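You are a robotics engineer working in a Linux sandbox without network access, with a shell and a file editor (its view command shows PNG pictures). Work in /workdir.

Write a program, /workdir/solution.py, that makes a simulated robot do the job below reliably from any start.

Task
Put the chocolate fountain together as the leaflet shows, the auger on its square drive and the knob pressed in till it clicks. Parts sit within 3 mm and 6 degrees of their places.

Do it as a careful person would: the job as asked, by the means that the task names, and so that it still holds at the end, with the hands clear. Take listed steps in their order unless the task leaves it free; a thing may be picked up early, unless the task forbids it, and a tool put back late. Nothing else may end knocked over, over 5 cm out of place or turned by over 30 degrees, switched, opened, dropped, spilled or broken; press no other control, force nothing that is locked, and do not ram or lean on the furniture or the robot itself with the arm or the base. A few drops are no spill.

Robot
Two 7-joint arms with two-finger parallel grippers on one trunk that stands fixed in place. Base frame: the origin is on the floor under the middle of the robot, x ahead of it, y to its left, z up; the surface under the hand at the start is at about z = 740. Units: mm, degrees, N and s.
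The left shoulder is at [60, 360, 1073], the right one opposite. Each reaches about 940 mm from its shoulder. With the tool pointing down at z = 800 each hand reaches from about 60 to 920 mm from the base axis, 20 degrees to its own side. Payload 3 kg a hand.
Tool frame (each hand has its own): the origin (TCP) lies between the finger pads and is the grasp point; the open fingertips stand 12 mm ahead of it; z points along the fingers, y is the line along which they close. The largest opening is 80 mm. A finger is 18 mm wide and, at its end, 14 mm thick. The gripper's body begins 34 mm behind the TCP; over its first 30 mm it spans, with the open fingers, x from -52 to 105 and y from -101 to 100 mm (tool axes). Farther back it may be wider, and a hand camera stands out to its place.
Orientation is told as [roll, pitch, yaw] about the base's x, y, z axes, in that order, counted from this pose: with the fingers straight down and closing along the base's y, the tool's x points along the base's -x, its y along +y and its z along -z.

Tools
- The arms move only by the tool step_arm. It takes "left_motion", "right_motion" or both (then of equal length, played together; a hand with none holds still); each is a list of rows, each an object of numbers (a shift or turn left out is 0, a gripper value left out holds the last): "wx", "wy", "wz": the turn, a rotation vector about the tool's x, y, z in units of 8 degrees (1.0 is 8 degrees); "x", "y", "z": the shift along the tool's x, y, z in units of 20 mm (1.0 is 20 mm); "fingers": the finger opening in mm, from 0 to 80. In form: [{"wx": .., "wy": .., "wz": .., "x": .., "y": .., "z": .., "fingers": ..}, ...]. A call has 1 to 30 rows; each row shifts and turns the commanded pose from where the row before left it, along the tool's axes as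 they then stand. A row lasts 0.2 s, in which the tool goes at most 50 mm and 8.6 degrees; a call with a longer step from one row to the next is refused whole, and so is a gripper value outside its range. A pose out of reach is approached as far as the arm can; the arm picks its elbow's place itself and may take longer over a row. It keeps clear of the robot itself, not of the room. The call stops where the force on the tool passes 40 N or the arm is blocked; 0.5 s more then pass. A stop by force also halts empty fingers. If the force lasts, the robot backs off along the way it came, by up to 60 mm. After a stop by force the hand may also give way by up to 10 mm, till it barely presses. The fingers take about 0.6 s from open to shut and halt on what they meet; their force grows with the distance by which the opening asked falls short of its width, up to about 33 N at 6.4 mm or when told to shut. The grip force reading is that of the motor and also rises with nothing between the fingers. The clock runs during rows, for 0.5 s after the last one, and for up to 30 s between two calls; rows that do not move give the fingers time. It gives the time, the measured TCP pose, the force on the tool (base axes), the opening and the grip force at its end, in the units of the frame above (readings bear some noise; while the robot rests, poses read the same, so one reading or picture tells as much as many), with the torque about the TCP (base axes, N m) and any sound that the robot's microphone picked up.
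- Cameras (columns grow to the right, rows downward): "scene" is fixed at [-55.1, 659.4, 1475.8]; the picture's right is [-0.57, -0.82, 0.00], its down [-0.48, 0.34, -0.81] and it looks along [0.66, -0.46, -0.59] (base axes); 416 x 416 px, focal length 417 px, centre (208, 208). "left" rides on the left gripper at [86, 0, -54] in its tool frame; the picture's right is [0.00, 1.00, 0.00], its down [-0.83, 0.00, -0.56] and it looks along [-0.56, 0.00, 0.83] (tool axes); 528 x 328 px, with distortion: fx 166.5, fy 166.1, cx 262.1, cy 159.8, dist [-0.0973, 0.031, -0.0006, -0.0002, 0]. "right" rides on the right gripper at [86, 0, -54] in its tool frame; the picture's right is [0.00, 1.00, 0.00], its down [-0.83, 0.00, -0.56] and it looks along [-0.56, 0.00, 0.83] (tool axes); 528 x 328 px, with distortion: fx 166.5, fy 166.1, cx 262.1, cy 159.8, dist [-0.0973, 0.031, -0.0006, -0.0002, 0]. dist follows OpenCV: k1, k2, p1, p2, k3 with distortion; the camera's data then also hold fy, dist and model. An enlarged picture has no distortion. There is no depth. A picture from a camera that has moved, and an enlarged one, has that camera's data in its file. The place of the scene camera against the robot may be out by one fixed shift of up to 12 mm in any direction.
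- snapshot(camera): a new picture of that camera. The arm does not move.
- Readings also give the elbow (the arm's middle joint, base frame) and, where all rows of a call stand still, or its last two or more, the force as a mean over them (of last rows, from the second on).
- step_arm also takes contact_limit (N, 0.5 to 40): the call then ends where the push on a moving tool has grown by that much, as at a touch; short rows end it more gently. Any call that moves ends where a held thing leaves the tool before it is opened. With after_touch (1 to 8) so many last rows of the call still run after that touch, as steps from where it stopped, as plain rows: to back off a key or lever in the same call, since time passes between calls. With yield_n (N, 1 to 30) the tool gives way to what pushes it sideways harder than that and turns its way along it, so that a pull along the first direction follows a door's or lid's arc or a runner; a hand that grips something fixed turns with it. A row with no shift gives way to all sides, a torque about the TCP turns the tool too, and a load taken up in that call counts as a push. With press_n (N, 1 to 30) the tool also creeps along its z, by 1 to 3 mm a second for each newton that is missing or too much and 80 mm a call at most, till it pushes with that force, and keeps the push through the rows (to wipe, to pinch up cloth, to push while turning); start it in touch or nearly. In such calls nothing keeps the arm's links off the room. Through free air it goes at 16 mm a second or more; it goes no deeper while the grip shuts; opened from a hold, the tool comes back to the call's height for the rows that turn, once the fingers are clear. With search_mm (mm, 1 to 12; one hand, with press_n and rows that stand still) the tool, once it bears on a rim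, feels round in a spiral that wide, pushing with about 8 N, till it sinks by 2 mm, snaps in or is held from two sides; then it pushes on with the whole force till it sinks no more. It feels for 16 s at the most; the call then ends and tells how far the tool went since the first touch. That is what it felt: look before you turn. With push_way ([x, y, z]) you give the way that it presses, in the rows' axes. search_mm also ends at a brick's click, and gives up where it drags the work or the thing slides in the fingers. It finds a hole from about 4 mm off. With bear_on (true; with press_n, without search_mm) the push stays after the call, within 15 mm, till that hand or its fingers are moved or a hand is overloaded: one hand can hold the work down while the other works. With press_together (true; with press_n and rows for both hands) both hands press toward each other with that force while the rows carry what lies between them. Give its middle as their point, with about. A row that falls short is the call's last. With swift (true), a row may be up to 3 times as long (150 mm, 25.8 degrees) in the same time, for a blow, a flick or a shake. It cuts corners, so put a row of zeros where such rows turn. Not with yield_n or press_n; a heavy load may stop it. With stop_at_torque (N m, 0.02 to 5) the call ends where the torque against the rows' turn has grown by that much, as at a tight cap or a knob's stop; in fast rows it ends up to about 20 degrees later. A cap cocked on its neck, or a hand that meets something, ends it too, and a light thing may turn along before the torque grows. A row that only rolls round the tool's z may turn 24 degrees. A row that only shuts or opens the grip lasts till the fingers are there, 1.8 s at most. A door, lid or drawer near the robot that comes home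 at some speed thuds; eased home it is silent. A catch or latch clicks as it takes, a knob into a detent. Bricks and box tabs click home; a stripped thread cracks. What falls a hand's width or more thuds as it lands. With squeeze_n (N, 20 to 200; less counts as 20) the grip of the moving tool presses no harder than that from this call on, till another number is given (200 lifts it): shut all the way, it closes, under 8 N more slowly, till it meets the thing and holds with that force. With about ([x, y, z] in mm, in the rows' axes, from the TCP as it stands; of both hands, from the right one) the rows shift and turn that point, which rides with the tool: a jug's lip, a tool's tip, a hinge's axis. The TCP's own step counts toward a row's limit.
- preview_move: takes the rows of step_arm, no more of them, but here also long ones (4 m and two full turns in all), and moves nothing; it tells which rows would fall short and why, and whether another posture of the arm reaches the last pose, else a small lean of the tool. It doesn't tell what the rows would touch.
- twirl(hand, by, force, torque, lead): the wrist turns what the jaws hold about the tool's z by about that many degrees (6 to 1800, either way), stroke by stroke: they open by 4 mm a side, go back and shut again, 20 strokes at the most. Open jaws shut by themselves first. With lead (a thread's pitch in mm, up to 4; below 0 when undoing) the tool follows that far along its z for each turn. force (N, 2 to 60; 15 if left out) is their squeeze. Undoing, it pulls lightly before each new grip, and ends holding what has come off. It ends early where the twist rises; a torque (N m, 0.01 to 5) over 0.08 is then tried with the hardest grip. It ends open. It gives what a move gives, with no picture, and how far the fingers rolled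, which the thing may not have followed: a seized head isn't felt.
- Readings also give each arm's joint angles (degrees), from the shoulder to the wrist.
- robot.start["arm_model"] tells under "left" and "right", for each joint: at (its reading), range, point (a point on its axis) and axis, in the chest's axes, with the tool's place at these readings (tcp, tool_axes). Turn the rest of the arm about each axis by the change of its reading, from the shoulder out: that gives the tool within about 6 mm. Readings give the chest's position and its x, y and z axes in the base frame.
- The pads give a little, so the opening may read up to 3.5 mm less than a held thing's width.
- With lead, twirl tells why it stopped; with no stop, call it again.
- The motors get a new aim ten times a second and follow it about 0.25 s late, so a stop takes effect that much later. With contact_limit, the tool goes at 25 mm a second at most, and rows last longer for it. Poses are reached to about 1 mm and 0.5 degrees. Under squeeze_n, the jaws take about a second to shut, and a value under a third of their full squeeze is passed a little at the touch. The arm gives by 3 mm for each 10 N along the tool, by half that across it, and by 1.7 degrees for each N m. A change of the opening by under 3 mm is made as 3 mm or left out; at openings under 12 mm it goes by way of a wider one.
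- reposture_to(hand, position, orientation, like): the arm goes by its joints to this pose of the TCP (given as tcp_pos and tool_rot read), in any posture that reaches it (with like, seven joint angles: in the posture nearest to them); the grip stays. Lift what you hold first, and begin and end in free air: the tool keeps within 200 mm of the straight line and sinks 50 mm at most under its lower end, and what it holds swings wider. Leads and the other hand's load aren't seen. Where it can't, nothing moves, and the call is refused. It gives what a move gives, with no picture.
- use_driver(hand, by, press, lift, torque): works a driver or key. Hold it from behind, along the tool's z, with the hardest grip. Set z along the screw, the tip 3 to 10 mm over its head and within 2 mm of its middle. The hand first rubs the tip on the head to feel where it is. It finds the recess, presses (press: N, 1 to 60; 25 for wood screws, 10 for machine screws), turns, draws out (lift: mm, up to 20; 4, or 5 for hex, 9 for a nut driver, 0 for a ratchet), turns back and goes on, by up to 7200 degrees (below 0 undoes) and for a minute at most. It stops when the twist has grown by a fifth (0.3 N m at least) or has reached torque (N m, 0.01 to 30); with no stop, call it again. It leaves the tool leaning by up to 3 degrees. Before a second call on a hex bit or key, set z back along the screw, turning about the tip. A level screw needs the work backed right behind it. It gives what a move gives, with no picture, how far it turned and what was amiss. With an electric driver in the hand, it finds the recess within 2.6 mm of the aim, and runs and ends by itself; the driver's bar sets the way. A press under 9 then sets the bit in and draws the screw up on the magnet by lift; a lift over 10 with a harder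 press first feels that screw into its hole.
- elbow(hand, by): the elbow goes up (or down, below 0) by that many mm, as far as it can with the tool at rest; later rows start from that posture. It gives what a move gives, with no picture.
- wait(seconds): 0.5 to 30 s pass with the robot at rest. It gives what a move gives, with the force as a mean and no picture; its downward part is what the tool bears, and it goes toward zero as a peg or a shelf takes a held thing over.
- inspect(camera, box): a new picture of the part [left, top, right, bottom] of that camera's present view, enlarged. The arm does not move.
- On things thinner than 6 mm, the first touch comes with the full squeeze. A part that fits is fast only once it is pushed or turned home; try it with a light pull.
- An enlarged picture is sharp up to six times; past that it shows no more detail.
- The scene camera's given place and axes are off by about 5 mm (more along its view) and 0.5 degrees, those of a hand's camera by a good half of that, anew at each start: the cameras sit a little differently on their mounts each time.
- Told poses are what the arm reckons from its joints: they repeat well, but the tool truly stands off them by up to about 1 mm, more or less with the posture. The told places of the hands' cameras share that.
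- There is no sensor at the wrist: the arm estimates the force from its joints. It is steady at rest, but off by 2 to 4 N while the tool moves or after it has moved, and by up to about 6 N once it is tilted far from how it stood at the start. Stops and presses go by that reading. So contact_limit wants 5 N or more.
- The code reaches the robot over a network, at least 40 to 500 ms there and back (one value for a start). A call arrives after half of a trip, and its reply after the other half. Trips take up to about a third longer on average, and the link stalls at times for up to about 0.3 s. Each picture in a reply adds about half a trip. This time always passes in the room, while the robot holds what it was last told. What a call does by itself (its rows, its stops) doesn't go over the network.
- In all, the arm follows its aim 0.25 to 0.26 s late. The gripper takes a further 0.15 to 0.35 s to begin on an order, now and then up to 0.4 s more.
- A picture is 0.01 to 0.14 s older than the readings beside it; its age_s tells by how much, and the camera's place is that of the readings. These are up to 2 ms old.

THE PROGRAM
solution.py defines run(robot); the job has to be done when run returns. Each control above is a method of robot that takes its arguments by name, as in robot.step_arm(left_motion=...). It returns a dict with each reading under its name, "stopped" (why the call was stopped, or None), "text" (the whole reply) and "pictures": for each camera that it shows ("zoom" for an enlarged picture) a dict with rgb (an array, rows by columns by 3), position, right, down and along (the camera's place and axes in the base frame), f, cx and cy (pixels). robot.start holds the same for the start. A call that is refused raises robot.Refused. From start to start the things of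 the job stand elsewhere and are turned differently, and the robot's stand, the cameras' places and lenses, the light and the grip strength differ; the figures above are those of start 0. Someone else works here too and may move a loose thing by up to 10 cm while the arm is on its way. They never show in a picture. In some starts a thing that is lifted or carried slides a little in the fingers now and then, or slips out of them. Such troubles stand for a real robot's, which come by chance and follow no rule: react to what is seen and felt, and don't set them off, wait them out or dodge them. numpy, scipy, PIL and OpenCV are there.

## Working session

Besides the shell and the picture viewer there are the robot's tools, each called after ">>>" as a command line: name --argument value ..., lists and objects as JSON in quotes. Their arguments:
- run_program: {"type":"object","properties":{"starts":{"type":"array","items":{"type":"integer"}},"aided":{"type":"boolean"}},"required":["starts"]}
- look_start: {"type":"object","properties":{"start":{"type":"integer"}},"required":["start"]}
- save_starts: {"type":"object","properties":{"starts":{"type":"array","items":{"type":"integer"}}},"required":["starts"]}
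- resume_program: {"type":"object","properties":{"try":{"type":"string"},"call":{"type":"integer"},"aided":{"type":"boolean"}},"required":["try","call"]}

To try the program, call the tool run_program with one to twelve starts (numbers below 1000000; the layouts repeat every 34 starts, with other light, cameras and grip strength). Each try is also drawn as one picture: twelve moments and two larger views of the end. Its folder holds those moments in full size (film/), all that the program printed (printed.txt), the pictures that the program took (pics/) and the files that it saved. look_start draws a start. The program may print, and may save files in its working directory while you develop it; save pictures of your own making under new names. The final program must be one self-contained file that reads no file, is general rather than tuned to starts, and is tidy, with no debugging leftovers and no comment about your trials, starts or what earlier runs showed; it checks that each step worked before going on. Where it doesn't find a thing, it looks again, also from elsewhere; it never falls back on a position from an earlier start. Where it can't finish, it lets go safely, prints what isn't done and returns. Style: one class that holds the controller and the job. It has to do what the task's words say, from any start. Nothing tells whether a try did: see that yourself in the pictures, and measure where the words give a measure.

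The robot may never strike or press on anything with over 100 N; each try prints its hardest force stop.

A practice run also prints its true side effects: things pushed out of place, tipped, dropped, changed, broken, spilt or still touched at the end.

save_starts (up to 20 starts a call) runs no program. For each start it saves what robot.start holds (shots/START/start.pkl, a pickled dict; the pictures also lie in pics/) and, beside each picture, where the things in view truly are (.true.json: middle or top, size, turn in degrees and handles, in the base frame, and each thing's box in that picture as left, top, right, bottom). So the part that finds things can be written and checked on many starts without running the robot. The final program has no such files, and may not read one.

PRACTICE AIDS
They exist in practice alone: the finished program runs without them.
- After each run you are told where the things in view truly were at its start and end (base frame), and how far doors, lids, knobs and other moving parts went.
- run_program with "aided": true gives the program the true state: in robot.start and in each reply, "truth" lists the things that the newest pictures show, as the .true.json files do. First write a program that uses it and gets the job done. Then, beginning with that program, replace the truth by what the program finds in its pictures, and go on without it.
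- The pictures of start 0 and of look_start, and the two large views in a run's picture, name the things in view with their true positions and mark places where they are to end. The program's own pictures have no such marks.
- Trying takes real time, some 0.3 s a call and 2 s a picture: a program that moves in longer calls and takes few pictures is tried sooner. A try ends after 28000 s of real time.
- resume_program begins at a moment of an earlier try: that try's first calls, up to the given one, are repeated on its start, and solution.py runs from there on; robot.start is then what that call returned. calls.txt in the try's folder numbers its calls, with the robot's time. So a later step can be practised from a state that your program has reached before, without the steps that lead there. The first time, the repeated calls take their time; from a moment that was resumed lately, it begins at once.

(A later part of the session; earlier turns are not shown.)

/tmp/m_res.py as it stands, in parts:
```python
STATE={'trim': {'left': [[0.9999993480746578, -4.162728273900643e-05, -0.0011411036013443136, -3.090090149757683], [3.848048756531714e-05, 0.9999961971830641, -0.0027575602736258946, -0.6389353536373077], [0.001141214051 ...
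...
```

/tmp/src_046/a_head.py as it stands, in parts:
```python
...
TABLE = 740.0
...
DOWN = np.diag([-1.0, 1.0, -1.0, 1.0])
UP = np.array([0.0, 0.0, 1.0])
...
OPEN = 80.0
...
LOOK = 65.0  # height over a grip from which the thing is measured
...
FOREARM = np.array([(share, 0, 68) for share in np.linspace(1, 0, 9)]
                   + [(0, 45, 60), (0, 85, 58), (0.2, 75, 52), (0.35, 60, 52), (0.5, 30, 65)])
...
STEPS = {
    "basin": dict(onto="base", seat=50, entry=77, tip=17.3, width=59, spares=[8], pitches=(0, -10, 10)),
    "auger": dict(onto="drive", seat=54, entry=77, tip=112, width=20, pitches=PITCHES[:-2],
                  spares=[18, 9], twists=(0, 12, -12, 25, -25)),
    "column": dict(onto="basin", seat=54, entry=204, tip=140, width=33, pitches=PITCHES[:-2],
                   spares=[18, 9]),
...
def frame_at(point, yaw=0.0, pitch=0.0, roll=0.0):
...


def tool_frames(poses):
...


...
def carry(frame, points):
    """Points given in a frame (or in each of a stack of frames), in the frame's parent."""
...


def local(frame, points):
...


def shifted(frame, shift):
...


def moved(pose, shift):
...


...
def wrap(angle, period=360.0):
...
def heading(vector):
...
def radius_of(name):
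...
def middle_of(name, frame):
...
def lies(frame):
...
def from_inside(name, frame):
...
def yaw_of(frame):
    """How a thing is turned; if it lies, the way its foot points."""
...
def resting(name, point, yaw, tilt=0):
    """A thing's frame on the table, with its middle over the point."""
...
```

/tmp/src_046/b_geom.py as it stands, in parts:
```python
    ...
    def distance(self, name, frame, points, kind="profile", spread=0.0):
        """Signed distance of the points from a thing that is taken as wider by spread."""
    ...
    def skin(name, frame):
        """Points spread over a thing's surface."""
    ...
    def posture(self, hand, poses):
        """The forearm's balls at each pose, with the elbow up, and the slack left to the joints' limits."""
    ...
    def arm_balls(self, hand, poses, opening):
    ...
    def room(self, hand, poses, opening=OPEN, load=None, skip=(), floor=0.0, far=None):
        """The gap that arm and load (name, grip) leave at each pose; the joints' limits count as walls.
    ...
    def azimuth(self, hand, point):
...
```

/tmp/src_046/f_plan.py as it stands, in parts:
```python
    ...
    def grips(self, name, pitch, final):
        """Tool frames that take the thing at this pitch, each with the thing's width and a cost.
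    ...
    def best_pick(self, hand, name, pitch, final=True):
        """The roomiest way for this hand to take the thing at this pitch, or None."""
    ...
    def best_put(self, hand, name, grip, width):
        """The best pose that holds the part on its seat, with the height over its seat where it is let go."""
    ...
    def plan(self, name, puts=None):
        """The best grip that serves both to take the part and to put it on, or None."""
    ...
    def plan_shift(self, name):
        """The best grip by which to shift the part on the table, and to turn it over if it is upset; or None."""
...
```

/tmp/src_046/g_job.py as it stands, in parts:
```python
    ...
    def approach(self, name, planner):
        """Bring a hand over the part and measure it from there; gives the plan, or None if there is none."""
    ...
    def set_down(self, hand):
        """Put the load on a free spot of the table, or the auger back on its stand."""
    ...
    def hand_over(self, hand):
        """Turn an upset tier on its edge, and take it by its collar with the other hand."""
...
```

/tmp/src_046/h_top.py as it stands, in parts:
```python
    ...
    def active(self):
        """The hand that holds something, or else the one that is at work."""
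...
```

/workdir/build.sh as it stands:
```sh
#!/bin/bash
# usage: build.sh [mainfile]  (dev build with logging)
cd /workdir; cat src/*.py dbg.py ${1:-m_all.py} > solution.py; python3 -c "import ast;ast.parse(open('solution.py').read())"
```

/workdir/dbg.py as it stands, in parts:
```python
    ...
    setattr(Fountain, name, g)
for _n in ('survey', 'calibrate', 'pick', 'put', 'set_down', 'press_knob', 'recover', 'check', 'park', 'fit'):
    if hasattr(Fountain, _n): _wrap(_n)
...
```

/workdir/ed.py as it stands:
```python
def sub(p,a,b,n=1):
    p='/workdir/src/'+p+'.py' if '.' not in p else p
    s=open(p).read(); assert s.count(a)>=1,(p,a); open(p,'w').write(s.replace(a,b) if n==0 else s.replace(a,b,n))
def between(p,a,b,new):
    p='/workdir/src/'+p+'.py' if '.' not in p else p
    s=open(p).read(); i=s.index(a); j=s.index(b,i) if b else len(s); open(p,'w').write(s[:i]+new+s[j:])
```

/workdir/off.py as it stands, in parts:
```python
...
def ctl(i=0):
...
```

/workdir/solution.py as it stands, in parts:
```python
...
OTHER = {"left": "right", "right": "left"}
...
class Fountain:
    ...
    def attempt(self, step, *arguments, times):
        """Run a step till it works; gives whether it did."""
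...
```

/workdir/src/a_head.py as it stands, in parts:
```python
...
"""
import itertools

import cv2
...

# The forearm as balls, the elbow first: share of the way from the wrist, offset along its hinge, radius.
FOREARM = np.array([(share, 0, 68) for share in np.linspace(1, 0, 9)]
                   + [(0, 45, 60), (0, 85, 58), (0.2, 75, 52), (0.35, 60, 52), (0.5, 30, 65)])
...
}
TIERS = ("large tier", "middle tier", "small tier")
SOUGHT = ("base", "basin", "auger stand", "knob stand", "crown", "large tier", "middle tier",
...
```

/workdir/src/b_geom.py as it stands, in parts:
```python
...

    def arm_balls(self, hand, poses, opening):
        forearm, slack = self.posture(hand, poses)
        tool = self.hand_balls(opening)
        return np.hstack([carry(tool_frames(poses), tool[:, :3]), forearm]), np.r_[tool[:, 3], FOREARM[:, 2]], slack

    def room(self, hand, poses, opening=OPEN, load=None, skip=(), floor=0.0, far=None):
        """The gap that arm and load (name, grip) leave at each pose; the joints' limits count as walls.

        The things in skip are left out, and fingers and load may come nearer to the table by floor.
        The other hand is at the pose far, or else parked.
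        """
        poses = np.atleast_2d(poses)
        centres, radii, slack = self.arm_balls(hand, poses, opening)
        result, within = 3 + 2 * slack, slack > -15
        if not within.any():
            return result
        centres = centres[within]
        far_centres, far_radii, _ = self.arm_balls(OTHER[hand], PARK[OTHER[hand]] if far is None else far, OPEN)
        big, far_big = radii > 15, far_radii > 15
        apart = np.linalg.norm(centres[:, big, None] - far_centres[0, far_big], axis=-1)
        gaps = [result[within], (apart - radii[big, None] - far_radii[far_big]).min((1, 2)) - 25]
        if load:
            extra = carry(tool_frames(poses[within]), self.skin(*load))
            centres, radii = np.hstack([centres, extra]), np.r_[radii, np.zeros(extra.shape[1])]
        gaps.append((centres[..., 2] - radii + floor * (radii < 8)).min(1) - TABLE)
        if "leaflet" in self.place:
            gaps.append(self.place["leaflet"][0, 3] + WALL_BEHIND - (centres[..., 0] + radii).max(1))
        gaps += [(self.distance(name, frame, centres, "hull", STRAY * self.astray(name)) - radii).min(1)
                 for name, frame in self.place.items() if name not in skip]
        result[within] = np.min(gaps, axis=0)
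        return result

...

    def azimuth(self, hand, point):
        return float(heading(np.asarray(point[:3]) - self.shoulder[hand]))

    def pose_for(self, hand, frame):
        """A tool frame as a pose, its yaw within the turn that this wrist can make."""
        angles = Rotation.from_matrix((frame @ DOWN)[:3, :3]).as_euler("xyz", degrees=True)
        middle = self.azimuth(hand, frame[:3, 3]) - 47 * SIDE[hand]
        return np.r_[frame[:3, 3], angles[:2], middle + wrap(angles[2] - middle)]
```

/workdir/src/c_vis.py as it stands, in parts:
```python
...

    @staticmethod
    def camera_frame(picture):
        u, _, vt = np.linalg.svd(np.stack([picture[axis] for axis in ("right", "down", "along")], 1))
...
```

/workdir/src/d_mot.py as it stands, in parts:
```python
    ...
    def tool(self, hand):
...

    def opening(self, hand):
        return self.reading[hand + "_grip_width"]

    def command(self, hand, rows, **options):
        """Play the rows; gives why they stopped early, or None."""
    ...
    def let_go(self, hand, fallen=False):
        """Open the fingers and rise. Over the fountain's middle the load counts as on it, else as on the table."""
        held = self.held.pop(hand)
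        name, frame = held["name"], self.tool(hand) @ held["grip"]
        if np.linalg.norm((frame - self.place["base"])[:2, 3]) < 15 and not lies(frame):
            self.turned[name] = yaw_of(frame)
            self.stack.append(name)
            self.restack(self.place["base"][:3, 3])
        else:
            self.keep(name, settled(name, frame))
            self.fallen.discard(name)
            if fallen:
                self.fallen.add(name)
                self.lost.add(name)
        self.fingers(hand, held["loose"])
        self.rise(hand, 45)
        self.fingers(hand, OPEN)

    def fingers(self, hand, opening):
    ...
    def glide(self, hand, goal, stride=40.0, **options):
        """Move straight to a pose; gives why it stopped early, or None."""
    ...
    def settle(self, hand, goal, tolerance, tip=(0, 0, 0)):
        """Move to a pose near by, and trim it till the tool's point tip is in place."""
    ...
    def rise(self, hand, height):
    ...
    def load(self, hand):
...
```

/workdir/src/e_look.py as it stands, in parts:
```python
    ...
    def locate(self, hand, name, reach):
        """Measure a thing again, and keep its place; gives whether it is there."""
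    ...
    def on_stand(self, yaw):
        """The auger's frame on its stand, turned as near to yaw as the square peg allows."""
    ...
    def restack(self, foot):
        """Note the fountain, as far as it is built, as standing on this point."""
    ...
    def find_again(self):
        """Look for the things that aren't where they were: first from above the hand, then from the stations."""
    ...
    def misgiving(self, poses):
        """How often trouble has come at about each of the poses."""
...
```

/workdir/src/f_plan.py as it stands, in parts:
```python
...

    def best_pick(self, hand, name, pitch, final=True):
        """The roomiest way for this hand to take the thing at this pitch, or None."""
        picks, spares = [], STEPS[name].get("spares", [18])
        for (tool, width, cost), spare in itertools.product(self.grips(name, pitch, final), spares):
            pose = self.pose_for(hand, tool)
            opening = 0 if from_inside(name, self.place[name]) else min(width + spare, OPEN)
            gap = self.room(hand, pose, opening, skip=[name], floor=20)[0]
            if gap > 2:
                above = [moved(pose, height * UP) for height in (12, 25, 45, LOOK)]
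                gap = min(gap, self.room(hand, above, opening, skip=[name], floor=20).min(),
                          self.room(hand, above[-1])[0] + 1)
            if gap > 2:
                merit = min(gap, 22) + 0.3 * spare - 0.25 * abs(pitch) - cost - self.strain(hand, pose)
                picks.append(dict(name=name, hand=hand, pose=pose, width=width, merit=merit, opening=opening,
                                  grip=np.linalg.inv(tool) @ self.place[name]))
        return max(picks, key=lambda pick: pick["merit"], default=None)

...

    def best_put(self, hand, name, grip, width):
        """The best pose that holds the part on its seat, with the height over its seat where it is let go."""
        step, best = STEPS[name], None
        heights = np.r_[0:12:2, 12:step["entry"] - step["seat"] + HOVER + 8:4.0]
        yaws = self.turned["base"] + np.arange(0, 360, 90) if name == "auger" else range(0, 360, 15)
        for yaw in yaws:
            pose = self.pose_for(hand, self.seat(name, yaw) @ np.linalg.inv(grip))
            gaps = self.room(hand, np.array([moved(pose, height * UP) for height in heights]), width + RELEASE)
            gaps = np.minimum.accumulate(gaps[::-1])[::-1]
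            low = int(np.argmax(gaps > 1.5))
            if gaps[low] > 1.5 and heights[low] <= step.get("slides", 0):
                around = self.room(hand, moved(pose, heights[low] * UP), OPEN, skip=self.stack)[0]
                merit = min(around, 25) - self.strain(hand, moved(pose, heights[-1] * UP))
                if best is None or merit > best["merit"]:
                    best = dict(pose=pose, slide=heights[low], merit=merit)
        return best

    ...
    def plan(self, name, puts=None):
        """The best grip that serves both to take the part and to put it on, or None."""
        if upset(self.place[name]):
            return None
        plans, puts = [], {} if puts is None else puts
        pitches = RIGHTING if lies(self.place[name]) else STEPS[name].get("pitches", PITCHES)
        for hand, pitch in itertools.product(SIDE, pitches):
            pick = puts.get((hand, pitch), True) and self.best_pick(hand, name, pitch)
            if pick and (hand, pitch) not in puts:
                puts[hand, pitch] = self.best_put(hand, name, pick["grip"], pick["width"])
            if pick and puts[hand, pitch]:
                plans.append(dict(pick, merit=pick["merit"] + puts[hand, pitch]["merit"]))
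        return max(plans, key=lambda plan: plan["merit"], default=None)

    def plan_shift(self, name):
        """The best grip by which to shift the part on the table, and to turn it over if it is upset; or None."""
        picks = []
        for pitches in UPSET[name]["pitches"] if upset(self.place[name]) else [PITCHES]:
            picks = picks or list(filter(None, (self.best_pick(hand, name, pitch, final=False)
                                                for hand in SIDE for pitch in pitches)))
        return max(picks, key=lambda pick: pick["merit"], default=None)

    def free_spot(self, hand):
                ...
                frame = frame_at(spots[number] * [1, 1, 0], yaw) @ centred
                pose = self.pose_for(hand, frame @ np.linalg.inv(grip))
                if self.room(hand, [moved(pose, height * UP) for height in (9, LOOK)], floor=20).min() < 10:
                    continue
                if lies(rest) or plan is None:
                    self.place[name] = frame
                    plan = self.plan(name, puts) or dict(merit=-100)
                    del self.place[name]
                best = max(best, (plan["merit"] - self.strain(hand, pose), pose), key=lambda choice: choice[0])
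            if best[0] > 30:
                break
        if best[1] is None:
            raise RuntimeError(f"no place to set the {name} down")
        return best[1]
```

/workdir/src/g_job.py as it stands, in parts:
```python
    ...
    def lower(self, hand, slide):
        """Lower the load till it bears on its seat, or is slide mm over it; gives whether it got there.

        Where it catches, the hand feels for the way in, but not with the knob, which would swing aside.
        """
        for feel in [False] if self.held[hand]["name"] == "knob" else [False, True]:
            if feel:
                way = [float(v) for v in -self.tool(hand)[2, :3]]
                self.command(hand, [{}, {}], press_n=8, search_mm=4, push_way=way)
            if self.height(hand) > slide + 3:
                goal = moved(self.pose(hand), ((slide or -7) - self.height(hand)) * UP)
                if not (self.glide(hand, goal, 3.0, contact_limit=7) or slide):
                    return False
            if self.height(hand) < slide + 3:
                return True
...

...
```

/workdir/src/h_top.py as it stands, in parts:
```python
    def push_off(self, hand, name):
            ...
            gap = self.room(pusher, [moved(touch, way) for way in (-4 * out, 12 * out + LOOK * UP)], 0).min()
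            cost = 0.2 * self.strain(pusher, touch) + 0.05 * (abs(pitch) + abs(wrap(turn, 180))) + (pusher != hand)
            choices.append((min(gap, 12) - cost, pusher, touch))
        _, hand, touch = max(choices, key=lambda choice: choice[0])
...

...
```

```bash
cd /workdir && python3 - <<'E'
from ed import *
between('a_head','# The forearm as balls','FOREARM =','''# One finger, from its pad's face, and the gripper's body, camera and wrist, as balls (x, y, z, radius).
FINGER = np.array([(x, y, z, 4) for x in (-5, 0, 5) for y in (4, 10) for z in (8, 2, -4)]
                  + [(x, y, z, 7) for x in (-4, 4) for y, z in ((14, -13), (19, -25))], float)
BODY = np.array([(x, y, -44, 10) for x in (-10, 0, 10) for y in np.linspace(-92, 92, 17)]
                + [(0, y, z, 23) for y in np.linspace(-82, 82, 7) for z in (-64, -86)]
                + [(-38, 0, -64, 19), (-38, 0, -85, 19), (93, 0, -63, 19), (68, 0, -75, 10), (45, 0, -85, 10),
                   (0, 0, -137, 48), (-45, 45, -130, 26), (-45, -45, -130, 26), (0, 0, -195, 56), (0, 0, -245, 52)])

# The forearm as balls, the elbow first: share of the way from the wrist, offset along its hinge, radius.
''')
between('b_geom','    @staticmethod\n    def hand_balls','    @staticmethod\n    def skin','')
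between('b_geom','    def arm_balls(self','    def room(self','''    def arm_balls(self, hand, poses, opening):
        """The centres of the arm's balls at each pose and opening, their radii, and the joints' slack."""
        forearm, slack = self.posture(hand, poses)
        frames = tool_frames(poses)
        finger = FINGER[:, :3] + np.reshape(opening, (-1, 1, 1)) * [0, 0.5, 0]
        parts = [carry(frames, balls) for balls in (finger, finger * [1, -1, 1], BODY[:, :3])]
        return np.hstack([*parts, forearm]), np.r_[FINGER[:, 3], FINGER[:, 3], BODY[:, 3], FOREARM[:, 2]], slack

''')
between('b_geom','    def azimuth(self',None,'''    def azimuth(self, hand, point):
        return heading(point[..., :3] - self.shoulder[hand])

    def pose_for(self, hand, frame):
        """A tool frame (or each of a stack) as a pose, its yaw within the turn that this wrist can make."""
        angles = Rotation.from_matrix((frame @ DOWN)[..., :3, :3]).as_euler("xyz", degrees=True)
        middle = self.azimuth(hand, frame[..., :3, 3]) - 47 * SIDE[hand]
        angles[..., 2] = middle + wrap(angles[..., 2] - middle)
        return np.hstack([frame[..., :3, 3], angles])

''')
between('f_plan','    def best_pick(self','    def best_put(self','''    def best_pick(self, hand, name, pitches, final=True):
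        """The roomiest way for this hand to take the thing at one of the pitches, or None."""
        choices = [(*grip, pitch, spare) for pitch in pitches for grip in self.grips(name, pitch, final)
                   for spare in STEPS[name].get("spares", [18])]
        tools, widths, costs, pitches, spares = map(np.array, zip(*choices))
        poses = self.pose_for(hand, tools)
        openings = np.minimum(widths + spares, OPEN) * (not from_inside(name, self.place[name]))
        gaps = self.shaft(hand, name, poses, openings)
        merits = np.minimum(gaps, 22) + 0.3 * spares - 0.25 * abs(pitches) - costs - self.strain(hand, poses)
        k = np.argmax(merits - 1000 * (gaps <= 2))
        pick = dict(name=name, hand=hand, pose=poses[k], width=widths[k], merit=merits[k], opening=openings[k],
                    gap=gaps[k], grip=np.linalg.inv(tools[k]) @ self.place[name])
        return pick if gaps[k] > 2 else None

    def shaft(self, hand, name, poses, openings):
        """The least gap to all but this part on the way down to each pose, from where the hand looks at it."""
        gaps = np.full(len(poses), np.inf)
        for height in (0, 12, 25, 45, LOOK):
            free = gaps > 2
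            if free.any():
                found = self.room(hand, moved(poses[free], height * UP), openings[free], skip=[name], floor=20)
                if height == LOOK:
                    found = np.minimum(found, self.room(hand, moved(poses[free], LOOK * UP)) + 1)
                gaps[free] = np.minimum(gaps[free], found)
        return gaps

    def strain(self, hand, poses):
        """A cost of each pose for joints near their limits, a twisted wrist and trouble met with near by."""
        poses = np.atleast_2d(poses)
        cramp, twist = np.maximum(30 - self.posture(hand, poses)[1], 0), abs(poses[:, 5] - self.azimuth(hand, poses))
        return 0.35 * cramp + 0.03 * twist + 6 * self.misgiving(poses)

''')
sub('f_plan','self.strain(hand, moved(pose, heights[-1] * UP))','self.strain(hand, moved(pose, heights[-1] * UP))[0]')
sub('f_plan','self.best_pick(hand, name, pitch)','self.best_pick(hand, name, [pitch])')
sub('f_plan','''            picks = picks or list(filter(None, (self.best_pick(hand, name, pitch, final=False)
                                                for hand in SIDE for pitch in pitches)))
''','''            picks = picks or list(filter(None, (self.best_pick(hand, name, pitches, final=False) for hand in SIDE)))
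''')
sub('f_plan','plan["merit"] - self.strain(hand, pose), pose','plan["merit"] - self.strain(hand, pose)[0], pose')
sub('h_top','self.strain(pusher, touch) + 0.05 * (abs(pitch) + abs(wrap(turn, 180))) + (pusher != hand)\n            choices.append((min(gap, 12) - cost, pusher, touch))','self.strain(pusher, touch)[0] + 0.05 * (abs(pitch) + abs(wrap(turn, 180)))\n            choices.append((min(gap, 12) - cost - (pusher != hand), pusher, touch))')
E
grep -n "strain\|azimuth\|hand_balls" src/*.py dbg.py mock.py | cut -c1-170
cat > gen.py <<'E'
# random layouts, mixed from the known ones
from off import *
LAYS=pickle.load(open('/workdir/lays.pkl','rb'))
for i,ly in ((26,320),(30,420),(33,320)): LAYS[i].setdefault('leaflet',(908 if i==33 else 858,ly,0))
LAYS[30].setdefault('knob stand',(765,495,0))
def offs(L): return np.array([50*(L['leaflet'][0]>880),50*round((L['leaflet'][1]-280)/50)])
ORDER=['base','basin','auger stand','knob stand','large tier','middle tier','small tier','column','crown','knob']
def world(i):
    c=ctl(i%34 if i<34 else 0); c.lost=set(); rng=np.random.default_rng(i)
    L=LAYS[i if i<34 else rng.integers(34)]; o=offs(L)
    c.place['leaflet']=frame_at([*L['leaflet'][:2],TABLE]); c.place['tub']=frame_at([975+o[0],-600+o[1],TABLE])
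    for n in ORDER:
        for t in range(3000):
            M=L if i<34 and n in L else LAYS[rng.integers(34)]
            if n not in M: continue
            p=np.array(M[n][:2],float)-offs(M)+o; yaw=M[n][2]
            if M is not L or i>=34:
                p+=rng.normal(0,15,2)*(n!='knob stand' or rng.random()<0.3)
                if 'stand' not in n: yaw=rng.uniform(-180,180)
            F=resting(n,p,yaw,90*(n=='knob')); P=c.skin(n,F)
            if i<34 and M is L or all(c.distance(k,f,P,'hull').min()>(2 if n=='knob' else 12) and (k=='leaflet' or c.distance(n,F,c.skin(k,f),'hull').min()>2) for k,f in c.place.items()): break
        c.place[n]=F
        if n=='base': c.turned['base']=yaw
    c.place['auger']=c.on_stand(0)
    return c
E
cat > t_static.py <<'E'
from gen import *
import sys
def go(i):
    c=world(i); out=[]; t=time.time()
    for n in STEPS:
        p=c.plan_shift(n)
        if p is None or p['gap']<5:
            q=c.plan(n)
            if q is None or q['gap']<5: out.append(f"{n}@{(middle_of(n,c.place[n]))[:2].round().astype(int)} base{c.place['base'][:2,3].round().astype(int)} leaf{c.place['leaflet'][:2,3].round().astype(int)} "+('NONE' if p is None and q is None else 'tight'))
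        c.stack.append(n); c.restack(c.place['base'][:3,3])
    return i,out,round(time.time()-t,1)
if __name__=='__main__':
    from multiprocessing import Pool
    ts=[]
    for i,out,t in Pool(2).imap(go,eval(sys.argv[1])):
        ts.append(t)
        if out: print(i,' | '.join(out),flush=True)
    print('mean time',np.mean(ts))
E
export OMP_NUM_THREADS=1; time python3 t_static.py 'range(160)'
```

```text
src/b_geom.py:106:    def azimuth(self, hand, point):
src/b_geom.py:112:        middle = self.azimuth(hand, frame[..., :3, 3]) - 47 * SIDE[hand]
src/e_look.py:223:            self.travel(hand, self.vantage(hand, ring, back, self.azimuth(hand, ring) + turn * SIDE[hand]))
src/f_plan.py:40:        merits = np.minimum(gaps, 22) + 0.3 * spares - 0.25 * abs(pitches) - costs - self.strain(hand, poses)
src/f_plan.py:58:    def strain(self, hand, poses):
src/f_plan.py:61:        cramp, twist = np.maximum(30 - self.posture(hand, poses)[1], 0), abs(poses[:, 5] - self.azimuth(hand, poses))
src/f_plan.py:76:                merit = min(around, 25) - self.strain(hand, moved(pose, heights[-1] * UP))[0]
src/f_plan.py:132:                best = max(best, (plan["merit"] - self.strain(hand, pose)[0], pose), key=lambda choice: choice[0])
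src/g_job.py:221:                self.travel(hand, self.vantage(hand, top, 70, self.azimuth(hand, top) + turn * SIDE[hand]))
src/h_top.py:14:            cost = 0.2 * self.strain(pusher, touch)[0] + 0.05 * (abs(pitch) + abs(wrap(turn, 180)))
12 knob@[802 230] base[546 214] leaf[849 434] tight
21 crown@[797  39] base[606  65] leaf[853 320] tight
23 knob@[763 253] base[601 -90] leaf[902 215] tight
28 crown@[857 -10] base[659  21] leaf[901 323] NONE
31 middle tier@[ 921 -129] base[630  33] leaf[858 270] tight | knob@[797  17] base[630  33] leaf[858 270] NONE
32 crown@[845   5] base[650  36] leaf[855 271] tight | knob@[810 396] base[650  36] leaf[855 271] NONE
33 crown@[820  58] base[639  44] leaf[908 320] tight
34 middle tier@[ 954 -227] base[592  65] leaf[848 308] NONE
41 crown@[801 -52] base[654 -14] leaf[858 220] NONE
43 crown@[770  77] base[646 104] leaf[851 372] NONE
46 knob@[817 308] base[596 123] leaf[851 372] tight
53 middle tier@[ 940 -177] base[599  89] leaf[858 370] tight
58 crown@[803  51] base[631  48] leaf[851 372] NONE
60 middle tier@[ 955 -291] base[508  31] leaf[858 270] tight
64 middle tier@[ 931 -140] base[647 114] leaf[851 372] tight
68 knob@[665 250] base[573 154] leaf[859 366] tight
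71 middle tier@[900 -47] base[567  -2] leaf[855 271] tight
74 middle tier@[ 985 -334] base[631 -12] leaf[908 220] NONE | crown@[902 -57] base[631 -12] leaf[908 220] NONE
78 crown@[789 -13] base[618  -8] leaf[850 274] NONE
81 knob@[788 -87] base[ 624 -113] leaf[853 183] NONE
83 column@[910   9] base[624  79] leaf[858 370] tight
84 column@[960 -53] base[599 -72] leaf[858 220] NONE
89 knob@[631 124] base[566  50] leaf[854 282] tight
90 knob@[812 383] base[539  12] leaf[858 220] tight
96 knob@[854  53] base[676  52] leaf[901 323] NONE
97 knob@[797 -48] base[653 -43] leaf[858 220] NONE
104 crown@[799 -21] base[667 -88] leaf[902 215] tight
108 knob@[798  96] base[583 133] leaf[845 361] tight
109 middle tier@[ 931 -170] base[643   1] leaf[849 282] tight
118 middle tier@[ 998 -276] base[687 -15] leaf[900 220] NONE
121 middle tier@[879  55] base[597 119] leaf[858 370] NONE
122 knob@[777 293] base[602 -29] leaf[854 282] tight
123 small tier@[884  43] base[545  79] leaf[845 361] NONE
124 middle tier@[895 -41] base[603 -15] leaf[854 282] NONE
128 crown@[803  -3] base[612   1] leaf[850 274] tight
131 middle tier@[ 972 -320] base[625 -44] leaf[851 232] NONE
133 knob@[810 157] base[590  77] leaf[851 372] tight
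134 crown@[770  50] base[649  92] leaf[858 320] NONE
135 small tier@[890   2] base[631  98] leaf[859 366] NONE
138 column@[944  17] base[560  64] leaf[853 320] NONE
141 middle tier@[ 977 -279] base[694 -62] leaf[900 220] NONE | crown@[ 883 -116] base[694 -62] leaf[900 220] NONE
152 crown@[ 841 -139] base[695 -71] leaf[902 215] tight
153 middle tier@[ 986 -319] base[687  -7] leaf[902 215] NONE
158 column@[959 -53] base[655  14] leaf[860 268] NONE
mean time 3.206875
real	4m27.453s
user	8m4.137s
sys	0m23.514s
```

```bash
cd /workdir && cat src/f_plan.py | sed -n 78,145p && sed -n 108,136p src/g_job.py && sed -n 50,110p src/h_top.py
```

```text
                    best = dict(pose=pose, slide=heights[low], merit=merit)
        return best

    def seat(self, name, yaw):
        return frame_at(self.place["base"][:3, 3] + STEPS[name]["seat"] * UP, yaw)

    def plan(self, name, puts=None):
        """The best grip that serves both to take the part and to put it on, or None."""
        if upset(self.place[name]):
            return None
        plans, puts = [], {} if puts is None else puts
        pitches = RIGHTING if lies(self.place[name]) else STEPS[name].get("pitches", PITCHES)
        for hand, pitch in itertools.product(SIDE, pitches):
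            pick = puts.get((hand, pitch), True) and self.best_pick(hand, name, [pitch])
            if pick and (hand, pitch) not in puts:
                puts[hand, pitch] = self.best_put(hand, name, pick["grip"], pick["width"])
            if pick and puts[hand, pitch]:
                plans.append(dict(pick, merit=pick["merit"] + puts[hand, pitch]["merit"]))
        return max(plans, key=lambda plan: plan["merit"], default=None)

    def plan_shift(self, name):
        """The best grip by which to shift the part on the table, and to turn it over if it is upset; or None."""
        picks = []
        for pitches in UPSET[name]["pitches"] if upset(self.place[name]) else [PITCHES]:
            picks = picks or list(filter(None, (self.best_pick(hand, name, pitches, final=False) for hand in SIDE)))
        return max(picks, key=lambda pick: pick["merit"], default=None)

    def free_spot(self, hand):
        """A pose that sets the load down where it can then be taken for the fountain; an upset crown on its side."""
        name, grip = self.load(hand)
        rest = self.held[hand]["rest"]
        if name == "auger" and not lies(rest):
            poses = [self.pose_for(hand, self.on_stand(yaw) @ np.linalg.inv(grip)) for yaw in range(0, 360, 90)]
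            return poses[int(np.argmax(self.room(hand, poses)))]
        tilted = tool_frame([0, 0, 0, 0, -30, 0]) @ grip
        if name == "crown" and upset(rest) and lean(tilted) < 110:
            rest = shifted(tilted, (TABLE - self.skin(name, tilted)[:, 2].min()) * UP)
        centred = shifted(rest, -middle_of(name, rest) * [1, 1, 0])
        spots = np.array([(x, y, TABLE + 10) for x in range(360, 760, 40) for y in range(-440, 441, 40)], float)
        clear = np.min([self.distance(other, frame, spots, "hull", radius_of(name))
                        for other, frame in self.place.items()], axis=0)
        worth = np.minimum(clear, 120) - np.linalg.norm(spots - self.pose(hand)[:3], axis=1) / 8
        best, puts = (-np.inf, None), {}
        for number in [k for k in np.argsort(-worth) if clear[k] > 35][:60]:
            plan = None
            for yaw in range(0, 360, 30):
                frame = frame_at(spots[number] * [1, 1, 0], yaw) @ centred
                pose = self.pose_for(hand, frame @ np.linalg.inv(grip))
                if self.room(hand, [moved(pose, height * UP) for height in (9, LOOK)], floor=20).min() < 10:
                    continue
                if lies(rest) or plan is None:
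                    self.place[name] = frame
                    plan = self.plan(name, puts) or dict(merit=-100)
                    del self.place[name]
                best = max(best, (plan["merit"] - self.strain(hand, pose)[0], pose), key=lambda choice: choice[0])
            if best[0] > 30:
                break
        if best[1] is None:
            raise RuntimeError(f"no place to set the {name} down")
        return best[1]

        self.fingers(hand, self.held.pop(hand)["loose"])
        self.move(hand, moved(self.pose(hand), -LOOK * frame[:3, 2]), 8.0)
        self.fingers(hand, OPEN)

    def shift(self, name):
        """Take a part to a better place on the table."""
        plan = self.approach(name, self.plan_shift)
        if plan is None:
            raise RuntimeError(f"no room to take the {name}")
        self.pick(plan)
        if from_inside(name, self.held[plan["hand"]]["rest"]):
            self.hand_over(plan["hand"])
        self.set_down(self.active())

    def fetch(self, name):
        """Take a part by a grip that serves to put it on, by way of a better place if need be."""
        if name == "basin":
            apart = np.linalg.norm((self.place["column"] - self.place["base"])[:2, 3])
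            if apart < radius_of("basin") + radius_of("column") + 8:
                self.shift("column")
        plan = self.approach(name, self.plan)
        if plan is None:
            self.shift(name)
            plan = self.approach(name, self.plan)
        if plan is None:
            raise RuntimeError(f"no grip brings the {name} onto the fountain")
        self.pick(plan)

    # ---- putting it on ----
        """The hand that holds something, or else the one that is at work."""
        return max(SIDE, key=lambda hand: (hand in self.held, np.abs(self.pose(hand) - PARK[hand]).max()))

    def prepare(self):
        """Find everything, and calibrate both cameras on the base."""
        self.find_again()
        self.survey(SOUGHT, [name for name in SOUGHT if name != "tub"])
        self.place["auger"] = self.on_stand(0)
        for hand in sorted(set(SIDE) - self.calibrated, reverse=True):
            self.calibrate(hand)

    def fit(self, name):
        """One step of the leaflet, taken up from wherever an earlier attempt left it."""
        if self.contorted(self.active()):
            self.park(self.active())
        self.find_again()
        for hand, held in list(self.held.items()):
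            held["failures"] += 1
            if held["failures"] > 2 or held["name"] != name:
                self.set_down(hand)
        if name not in self.stack:
            if not self.held:
                self.fetch(name)
            self.put(self.active())
        if name == "knob" and not self.clicked:
            self.press_knob(self.active())
        self.check(self.active(), name)

    def withdraw(self, hand):
        """Set down what the hand still holds, right below it if need be, and take the hand out of the way."""
        if hand in self.held:
            self.attempt(self.set_down, hand, times=1)
        if hand in self.held:
            self.let_down(hand)
        self.park(hand)

    def attempt(self, step, *arguments, times):
        """Run a step till it works; gives whether it did."""
        for _ in range(times):
            try:
                step(*arguments)
                return True
            except Exception as trouble:
                print(f"Trouble: {trouble}")
                self.troubles = np.vstack([self.troubles, self.pose(self.active())])
        return False

    def build(self):
        left = list(STEPS)
        if self.attempt(self.prepare, times=4):
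            while left and self.attempt(self.fit, left[0], times=10):
                left.pop(0)
        for hand in (self.active(), OTHER[self.active()]):
            self.attempt(self.withdraw, hand, times=3)
        print("Not done: " + ", ".join(left) + " not in place." if left else "The fountain is put together.")
```

```bash
cd /workdir && python3 - <<'E'
from ed import *
sub('a_head','import itertools\n','import contextlib\nimport itertools\n')
sub('a_head','TIERS = (','ORDER = list(STEPS)\nTIERS = (')
sub('d_mot','''Over the fountain's middle the load counts as on it, else as on the table."""
        held = self.held.pop(hand)
        name, frame = held["name"], self.tool(hand) @ held["grip"]
        if np.linalg.norm((frame - self.place["base"])[:2, 3]) < 15 and not lies(frame):
''','''The next part counts as on the fountain if it's over its middle."""
        held = self.held.pop(hand)
        name, frame = held["name"], self.tool(hand) @ held["grip"]
        over = np.linalg.norm((frame - self.place["base"])[:2, 3]) < 15 and not lies(frame)
        if over and name == ORDER[len(self.stack) - 1]:
''')
sub('f_plan','''                    self.place[name] = frame
                    plan = self.plan(name, puts) or dict(merit=-100)
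                    del self.place[name]
''','''                    with self.foreseen(name, frame):
                        plan = self.plan(name, puts) or dict(merit=-100)
''')
sub('f_plan','''    def free_spot(self, hand):
''','''    def plan_push(self, name):
        """The best stroke of the shut fingertips that pushes the part to where it can be taken, or None."""
        frame, tilts, strokes = self.place[name], range(-45, 46, 15), []
        skin, middle = self.skin(name, frame), middle_of(name, frame)
        angles = np.array(list(itertools.product(range(0, 360, 90), tilts, tilts)))
        tools = np.array([frame_at([0, 0, 0], *turns) @ DOWN for turns in angles])
        x, y, z = np.moveaxis(carry(tools, list(itertools.product((-9, 9), (-14, 14), (-8, 12)))), -1, 0)
        tools[:, :3, 3] = np.stack([-4 - x.max(1), -y.mean(1), 3 - z.min(1)], 1)

        def gap_at(shift):
            return min(self.distance(other, at, skin + shift, "hull").min()
                       for other, at in self.place.items() if other != name)

        for hand, bearing in itertools.product(SIDE, yaw_of(frame) + np.arange(0, 360, 15)):
            start = frame_at([*middle[:2], TABLE], bearing)
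            way = start[:3, 0]
            poses = self.pose_for(hand, shifted(start, local(start, skin)[:, 0].min() * way) @ tools)
            gaps = self.room(hand, poses, 0, floor=20) + 1
            for length in range(0, 121, 15):
                gaps = self.shaft(hand, name, moved(poses, length * way), np.zeros(len(poses)), gaps)
                if gaps.max() <= 2 or gap_at(length * way) < min(gap_at(0), 5) - 2:
                    break
                merits = np.minimum(gaps, 15) - 0.1 * abs(angles[:, 1:]).sum(1) - self.strain(hand, poses)
                k = np.argmax(merits - 1000 * (gaps <= 2))
                if length and length % 30 == 0:
                    strokes.append(dict(name=name, hand=hand, pose=poses[k], way=length * way,
                                        merit=merits[k] - 0.1 * length))
        for stroke in sorted(strokes, key=lambda stroke: -stroke["merit"]):
            with self.foreseen(name, shifted(frame, 0.8 * stroke["way"])):
                if self.ease(name) > 5:
                    return stroke
        return None

    @contextlib.contextmanager
    def foreseen(self, name, frame):
        """Reckon for a while with the part at this frame, and with the fountain built up to its turn."""
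        present = self.place, self.stack
        self.place, self.stack = {**self.place, name: frame}, ["base", *ORDER[:ORDER.index(name)]]
        self.restack(self.place["base"][:3, 3])
        try:
            yield
        finally:
            self.place, self.stack = present

    def ease(self, name):
        """The gap with which the part can be taken; 0 if it can't."""
        plan = self.plan_shift(name)
        return plan["gap"] if plan else 0

    def free_spot(self, hand):
''')
between('f_plan','    def shaft(self','        for height in (0, 12','''    def shaft(self, hand, name, poses, openings, most=np.inf):
        """The least gap to all but this part on the way down to each pose, from where the hand looks at it."""
        gaps = np.full(len(poses), most)
''')
between('g_job','    def shift(self','    # ---- putting it on','''    def push(self, name):
        """Push a part that the fingers can't get round into the open, and find it there."""
        plan = self.approach(name, self.plan_push)
        if plan is None:
            raise RuntimeError(f"no room to take the {name}")
        hand, pose = plan["hand"], plan["pose"]
        self.fingers(hand, 0)
        self.settle(hand, moved(pose, 30 * UP), 1.0)
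        if not self.glide(hand, pose, 4.0, contact_limit=7):
            self.glide(hand, moved(pose, plan["way"]), 3.0, contact_limit=7)
        self.place[name] = shifted(self.place[name], (self.pose(hand) - pose)[:3] * [1, 1, 0])
        self.lost.add(name)
        self.rise(hand, LOOK)
        self.fingers(hand, OPEN)
        self.locate(hand, name, 25)
        self.find_again()

    def shift(self, name):
        """Bring a part to a better place on the table."""
        plan = self.approach(name, self.plan_shift)
        if plan is None:
            return self.push(name)
        self.pick(plan)
        if from_inside(name, self.held[plan["hand"]]["rest"]):
            self.hand_over(plan["hand"])
        return self.set_down(self.active())

    def look_ahead(self, name):
        """Shift the later parts that the growing fountain would strike or put out of reach."""
        apart = np.linalg.norm((self.place["column"] - self.place["base"])[:2, 3])
        if name == "basin" and apart < radius_of("basin") + radius_of("column") + 8:
            self.shift("column")
        for later in ORDER[max(ORDER.index(name), 1) + 1:]:
            with self.foreseen(later, self.place[later]):
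                then = self.ease(later)
            if then < 7 and self.ease(later) > 1.8 * then:
                self.shift(later)

    def fetch(self, name):
        """Take a part by a grip that serves to put it on, by way of a better place if need be."""
        self.look_ahead(name)
        for _ in range(3):
            plan = self.approach(name, self.plan)
            if plan:
                return self.pick(plan)
            self.shift(name)
        raise RuntimeError(f"no grip brings the {name} onto the fountain")

''')
sub('h_top','left = list(STEPS)','left = list(ORDER)')
sub('gen.py',"ORDER=['base'","GEN=['base'"); sub('gen.py',"for n in ORDER:","for n in GEN:")
E
cat > t_32.py <<'E'
from off import *
for i,n in ((32,'knob'),(31,'knob'),(28,'crown')):
    S=pickle.load(open(f'runs/048_start{i}/log.pkl','rb'))['state']
    c=ctl(i); c.__dict__.update(S); t=time.time(); print(i,c.ease(n),round(time.time()-t,2))
    p=c.plan_push(n); print(p,round(time.time()-t,1))
    if p: print(c.room(p['hand'],p['pose'],0,floor=20),c.room(p['hand'],p['pose'],0,floor=20,skip=[n]))
E
export OMP_NUM_THREADS=1; python3 t_32.py
```

```text
32 0 0.87
None 1.6
31 0 0.76
None 2.1
28 0 0.13
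None 0.5
```

```bash
cd /workdir && cat > t_32b.py <<'E'
from off import *
import sys
for i,name in ((32,'knob'),(31,'knob'),(28,'crown')):
    S=pickle.load(open(f'runs/048_start{i}/log.pkl','rb'))['state']
    self=c=ctl(i); c.__dict__.update(S)
    frame, tilts = self.place[name], range(-60, 61, 10)
    skin, middle = self.skin(name, frame), middle_of(name, frame)
    angles = np.array(list(itertools.product(range(0, 360, 30), tilts, tilts)))
    tools = np.array([frame_at([0, 0, 0], *turns) @ DOWN for turns in angles])
    x, y, z = np.moveaxis(carry(tools, list(itertools.product((-9, 9), (-14, 14), (-8, 12)))), -1, 0)
    tools[:, :3, 3] = np.stack([-4 - x.max(1), -y.mean(1), 3 - z.min(1)], 1)
    print(i)
    for hand, bearing in itertools.product(SIDE, yaw_of(frame) + np.arange(0, 360, 30)):
        start = frame_at([*middle[:2], TABLE], bearing); way = start[:3, 0]
        poses = self.pose_for(hand, shifted(start, local(start, skin)[:, 0].min() * way) @ tools)
        g0 = self.room(hand, poses, 0, floor=20); g1=self.room(hand, poses, 0, floor=20,skip=[name]); g2=self.shaft(hand,name,poses,np.zeros(len(poses)),g0+1)
        k=np.argmax(g2)
        if g1.max()>-4: print(hand,round(bearing),g0.max().round(1),g1.max().round(1),g2.max().round(1),(g2>2).sum(),angles[k],poses[k].round())
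E
export OMP_NUM_THREADS=1; python3 t_32b.py
```

```text
32
left -7 7.2 7.9 7.4 158 [300   0  20] [768. 400. 759.  20.   0. -67.]
left 23 -2.8 -2.8 -1.8 0 [330  20 -20] [774. 380. 761. -20.  20.  -7.]
left 173 2.1 2.1 2.1 1 [210 -10 -30] [849. 391. 762. -30. -10.  23.]
left 203 7.0 8.5 7.5 20 [180 -10 -20] [841. 409. 760. -20. -10.  23.]
left 233 10.1 17.4 9.3 68 [150 -20 -10] [831. 424. 759. -10. -20.  23.]
left 263 9.2 24.7 10.2 117 [330  30  20] [ 813.  427.  761.   20.   30. -127.]
left 293 13.2 24.7 14.2 182 [330  20  20] [795. 429. 761.  20.  20. -97.]
left 323 10.1 23.4 11.1 259 [330  30  20] [777. 419. 761.  20.  30. -67.]
31
left -83 -3.6 -3.6 -2.6 0 [120  20 -20] [794.  60. 761. -20.  20.  37.]
left -53 0.7 0.7 1.7 0 [120  30   0] [775.  51. 758.   0.  30.  67.]
left -23 3.6 3.6 3.6 1 [ 60  30 -20] [765.  33. 761. -20.  30.  37.]
left 7 -0.2 -0.2 0.8 0 [ 30  30 -30] [768.  14. 763. -30.  30.  37.]
right -83 -2.0 -2.0 -1.0 0 [120 -30  30] [794.  58. 763.  30. -30.  37.]
right -53 -2.6 -2.6 -1.6 0 [210 -20 -30] [776.  48. 762. -30. -20. 157.]
right -23 1.6 1.6 1.6 0 [180 -20 -30] [768.  29. 762. -30. -20. 157.]
right 7 5.7 10.0 5.1 3 [120 -30 -10] [768.  12. 760. -10. -30. 127.]
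right 37 8.1 15.0 6.5 8 [270  50  20] [772.  -6. 760.  20.  50. -53.]
right 67 9.9 17.4 10.9 16 [240  30  20] [783. -23. 761.  20.  30. -53.]
right 97 8.6 22.7 9.6 14 [210  30  20] [804. -25. 761.  20.  30. -53.]
right 127 8.3 12.2 8.9 15 [150  50  20] [824. -19. 760.  20.  50. -83.]
right 157 7.5 12.2 8.5 3 [120  40  20] [831.   2. 761.  20.  40. -83.]
right 187 0.5 8.4 1.5 0 [90 40 20] [830.  19. 761.  20.  40. -83.]
right 217 0.2 0.2 1.2 0 [60 50 20] [831.  39. 760.  20.  50. -83.]
28
left 270 0.3 0.3 1.3 0 [ 60 -30 -20] [858.  43. 761. -20. -30. -30.]
left 300 2.2 2.2 2.2 1 [270 -10  30] [ 834.   34.  762.   30.  -10. -150.]
left 330 -0.2 -0.2 0.8 0 [240 -20  30] [ 815.   17.  762.   30.  -20. -150.]
right 0 3.5 11.2 1.9 0 [300  40  20] [811. -11. 761.  20.  40. -60.]
right 30 5.6 12.1 6.0 10 [ 90 -20 -20] [817. -35. 761. -20. -20. 120.]
right 60 7.3 16.4 8.3 21 [210  30  10] [834. -53. 760.  10.  30. -90.]
right 90 7.5 12.2 8.5 8 [180  40  20] [858. -59. 761.  20.  40. -90.]
right 120 0.7 0.7 1.7 0 [240 -30  30] [883. -54. 763.  30. -30.   0.]
right 330 -1.5 -1.5 -0.5 0 [150 -30 -20] [816.  14. 761. -20. -30. 120.]
```

```bash
cd /workdir && python3 - <<'E'
from ed import *
between('f_plan','    def plan_push(self','    @contextlib','''    def plan_drag(self, name):
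        """The best stroke by which the shut fingertips drag the part to where it can be taken, or None.

        They bear on a lying part with their lowest edge and slide it lengthwise; else they dip into its middle.
        """
        frame, strokes = self.place[name], []
        skin = self.skin(name, frame)
        angles = np.array(list(itertools.product(range(0, 360, 15), range(-50, 51, 10), range(-30, 31, 10))))
        tools = np.array([frame_at([0, 0, 0], *turns) @ DOWN for turns in angles])
        corners = carry(tools, list(itertools.product((-8, 8), (-12, 12), [12])))
        lowest = corners[..., 2:].min(1)
        bearing = (corners[..., 2:] < lowest[:, None] + 1) | (not lies(frame))
        tips = np.hstack([(corners * bearing).sum(1)[:, :2] / bearing.sum(1), lowest])
        tools[:, :3, 3] = [*middle_of(name, frame)[:2], skin[:, 2].max() - 14 * (not lies(frame))] - tips

        def gap_at(shift):
            return min(self.distance(other, at, skin + shift, "hull").min()
                       for other, at in self.place.items() if other != name)

        for hand in SIDE:
            poses = self.pose_for(hand, tools)
            first = self.shaft(hand, name, poses, np.zeros(len(poses)))
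            costs = 0.1 * abs(angles[:, 1]) + 0.2 * abs(angles[:, 2]) + self.strain(hand, poses)
            for turn in range(0, 360, 180 if lies(frame) else 30):
                way, gaps = frame_at([0, 0, 0], yaw_of(frame) + turn)[:3, 0], first
                for length in range(25, 126, 25):
                    gaps = self.shaft(hand, name, moved(poses, length * way), np.zeros(len(poses)), gaps)
                    if gaps.max() <= 2 or gap_at(length * way) < min(gap_at(0), 5) - 4:
                        break
                    merits = np.minimum(gaps, 15) - costs - 0.05 * length - 1000 * (gaps <= 2)
                    strokes.append(dict(name=name, hand=hand, pose=poses[merits.argmax()], way=length * way,
                                        merit=merits.max()))
        for stroke in sorted(strokes, key=lambda stroke: -stroke["merit"]):
            with self.foreseen(name, shifted(frame, 0.8 * stroke["way"])):
                if self.ease(name) > 5:
                    return stroke
        return None

''')
between('g_job','    def push(self, name)','    def shift(self','''    def drag(self, name):
        """Drag a part that the fingers can't get round into the open, and find it there."""
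        plan = self.approach(name, self.plan_drag)
        if plan is None:
            raise RuntimeError(f"no room to take the {name}")
        hand, pose = plan["hand"], plan["pose"]
        self.fingers(hand, 0)
        self.settle(hand, moved(pose, 25 * UP), 0.7)
        if self.glide(hand, moved(pose, -6 * UP), 2.0, contact_limit=5):
            self.glide(hand, moved(self.pose(hand), plan["way"]), 3.0, press_n=5, push_way=self.downward(hand))
        self.place[name] = shifted(self.place[name], (self.pose(hand) - pose)[:3] * [1, 1, 0])
        self.rise(hand, LOOK)
        self.fingers(hand, OPEN)
        if not self.locate(hand, name, 25):
            self.lost.add(name)
            self.find_again()

''')
sub('g_job','return self.push(name)','return self.drag(name)')
sub('g_job','''                way = [float(v) for v in -self.tool(hand)[2, :3]]
                self.command(hand, [{}, {}], press_n=8, search_mm=4, push_way=way)
''','''                self.command(hand, [{}, {}], press_n=8, search_mm=4, push_way=self.downward(hand))
''')
sub('d_mot','''    def opening(self, hand):''','''    def downward(self, hand):
        """Straight down, in the tool's axes."""
        return (-self.tool(hand)[2, :3]).tolist()

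    def opening(self, hand):''')
sub('t_32.py','plan_push','plan_drag')
E
export OMP_NUM_THREADS=1; python3 t_32.py; for s in 32 31 28; do grep -n -B3 -m1 'no room' runs/048_start$s/log.txt | cut -c1-150; done; ls m_*.py; cat m_emu3.py | head -30
```

```text
32 0 0.91
{'name': 'knob', 'hand': 'left', 'pose': array([810.11, 406.15, 777.08,  10.  , -10.  ,  30.  ]), 'way': array([-24.83,   2.95,   0.  ]), 'merit': np.float64(6.800219053150364)} 3.7
[1.] [12.33]
31 0 0.79
{'name': 'knob', 'hand': 'right', 'pose': array([796.11,  20.01, 780.2 ,  30.  , -30.  ,  30.  ]), 'way': array([  5.92, -49.65,  -0.  ]), 'merit': np.float64(-5.382537413950226)} 2.6
[1.25] [12.78]
28 0 0.14
{'name': 'crown', 'hand': 'right', 'pose': array([855.46, -16.7 , 771.2 ,  30.  , -30.  ,  15.  ]), 'way': array([-25. , -43.3,   0. ]), 'merit': np.float64(-18.080796326978366)} 1.0
[-1.] [4.]
397->> check right crown
398-  #285 seek crown r q0.93 [649.2  36.4 953.4] lean 0.0 yaw 45.3 d [-0.1  0.5  0. ] truth d[-0.8 -0.6  0.9] yaw -19.0 tilt 0 0.3s
399->> fit knob
400:!! fit no room to take the knob
327->> check left crown
328-  #241 seek crown l q0.93 [629.2  32.2 953.3] lean 0.2 yaw -75.1 d [-0.4  0.3  0.3] truth d[-0.8  0.2  0.8] yaw -154.0 tilt 0 0.3s
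329->> fit knob
330:!! fit no room to take the knob
273->> check right small tier
274-  #203 seek small tier r q0.67 [659.1  19.6 908.4] lean 0.1 yaw -45.2 d [ 0.7 -0.4 -0.5] truth d[-0.9 -0.4  0.4] yaw -3.0 tilt 0 0.3s
275->> fit crown
276:!! fit no room to take the crown
m_all.py
m_emu.py
m_emu2.py
m_emu3.py
def _main(c):
    rng = np.random.default_rng(int(abs(sum(c.robot.start['left_tcp_pos'])) * 1000))
    _SLIP['ctl'] = c
    _SLIP['crown'] = ('up', rng.uniform(120, 200))
    _SLIP['again'] = [('up', rng.uniform(150, 230)) for _ in range(2)]
    c.build()
```

```bash
cd /workdir && cat > m_rest.py <<'E'
def _main(c):
    for k, v in STATE.items():
        if k in ('trim', 'place'): v = {a: np.array(b) for a, b in v.items()}
        if k in ('calibrated', 'lost'): v = set(v)
        setattr(c, k, v)
    for n in ORDER[len(c.stack) - 1:]:
        if not c.attempt(c.fit, n, times=4): break
    for h in (c.active(), OTHER[c.active()]): c.attempt(c.withdraw, h, times=2)
E
sed -i "s/'check', 'park', 'fit')/'check', 'park', 'fit', 'drag', 'shift')/" dbg.py; python3 mkres.py runs/048_start32 m_rest.py; wc -l solution.py
```

```text
1798 solution.py
```

>>> resume_program --try "048_start32" --call 285 --aided true

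```text
start 32: the program ran to its end; ended at 957 s after 396 calls; force stops 0; side effects: cf knob on the floor; picture: runs/049_start32/film.png
truly, at the start (base frame, mm): fountain base middle [650.0, 36.0, 778.0], turned 1.0 degrees; fountain basin middle [591.0, 306.0, 757.0], turned -145.0 degrees; auger middle [783.0, 179.0, 837.0], turned -82.0 degrees; fountain column middle [794.0, -415.0, 824.0], turned -112.0 degrees; large fountain tier middle [575.0, -194.0, 756.0], turned -83.0 degrees; middle fountain tier middle [799.0, -160.0, 756.0], turned -76.0 degrees; small fountain tier middle [546.0, -412.0, 756.0], turned 167.0 degrees; fountain crown middle [845.0, 5.0, 753.0], turned -63.0 degrees; crown knob middle [810.0, 396.0, 751.0], turned -7.0 degrees; auger stand middle [783.0, 179.0, 761.0], turned -82.0 degrees; knob stand middle [807.0, 353.0, 750.0], turned -94.0 degrees
truly, at the end (base frame, mm): fountain base middle [650.0, 36.0, 778.0], turned 1.0 degrees; fountain basin middle [650.0, 36.0, 807.0], turned -175.0 degrees; fountain column middle [650.0, 36.0, 878.0], turned -83.0 degrees; large fountain tier middle [650.0, 36.0, 850.0], turned -65.0 degrees; middle fountain tier middle [650.0, 37.0, 888.0], turned -92.0 degrees; small fountain tier middle [650.0, 36.0, 924.0], turned 125.0 degrees; fountain crown middle [650.0, 37.0, 966.0], turned -19.0 degrees
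MOVED knob call 8
MOVED knob call 9
MOVED knob stand call 20
Trouble: the knob slipped out of the fingers
Trouble: can't find the knob
Trouble: can't find the knob
Trouble: can't find the knob
clock 957 calls 396 cpu 232 stack 8 click False
```

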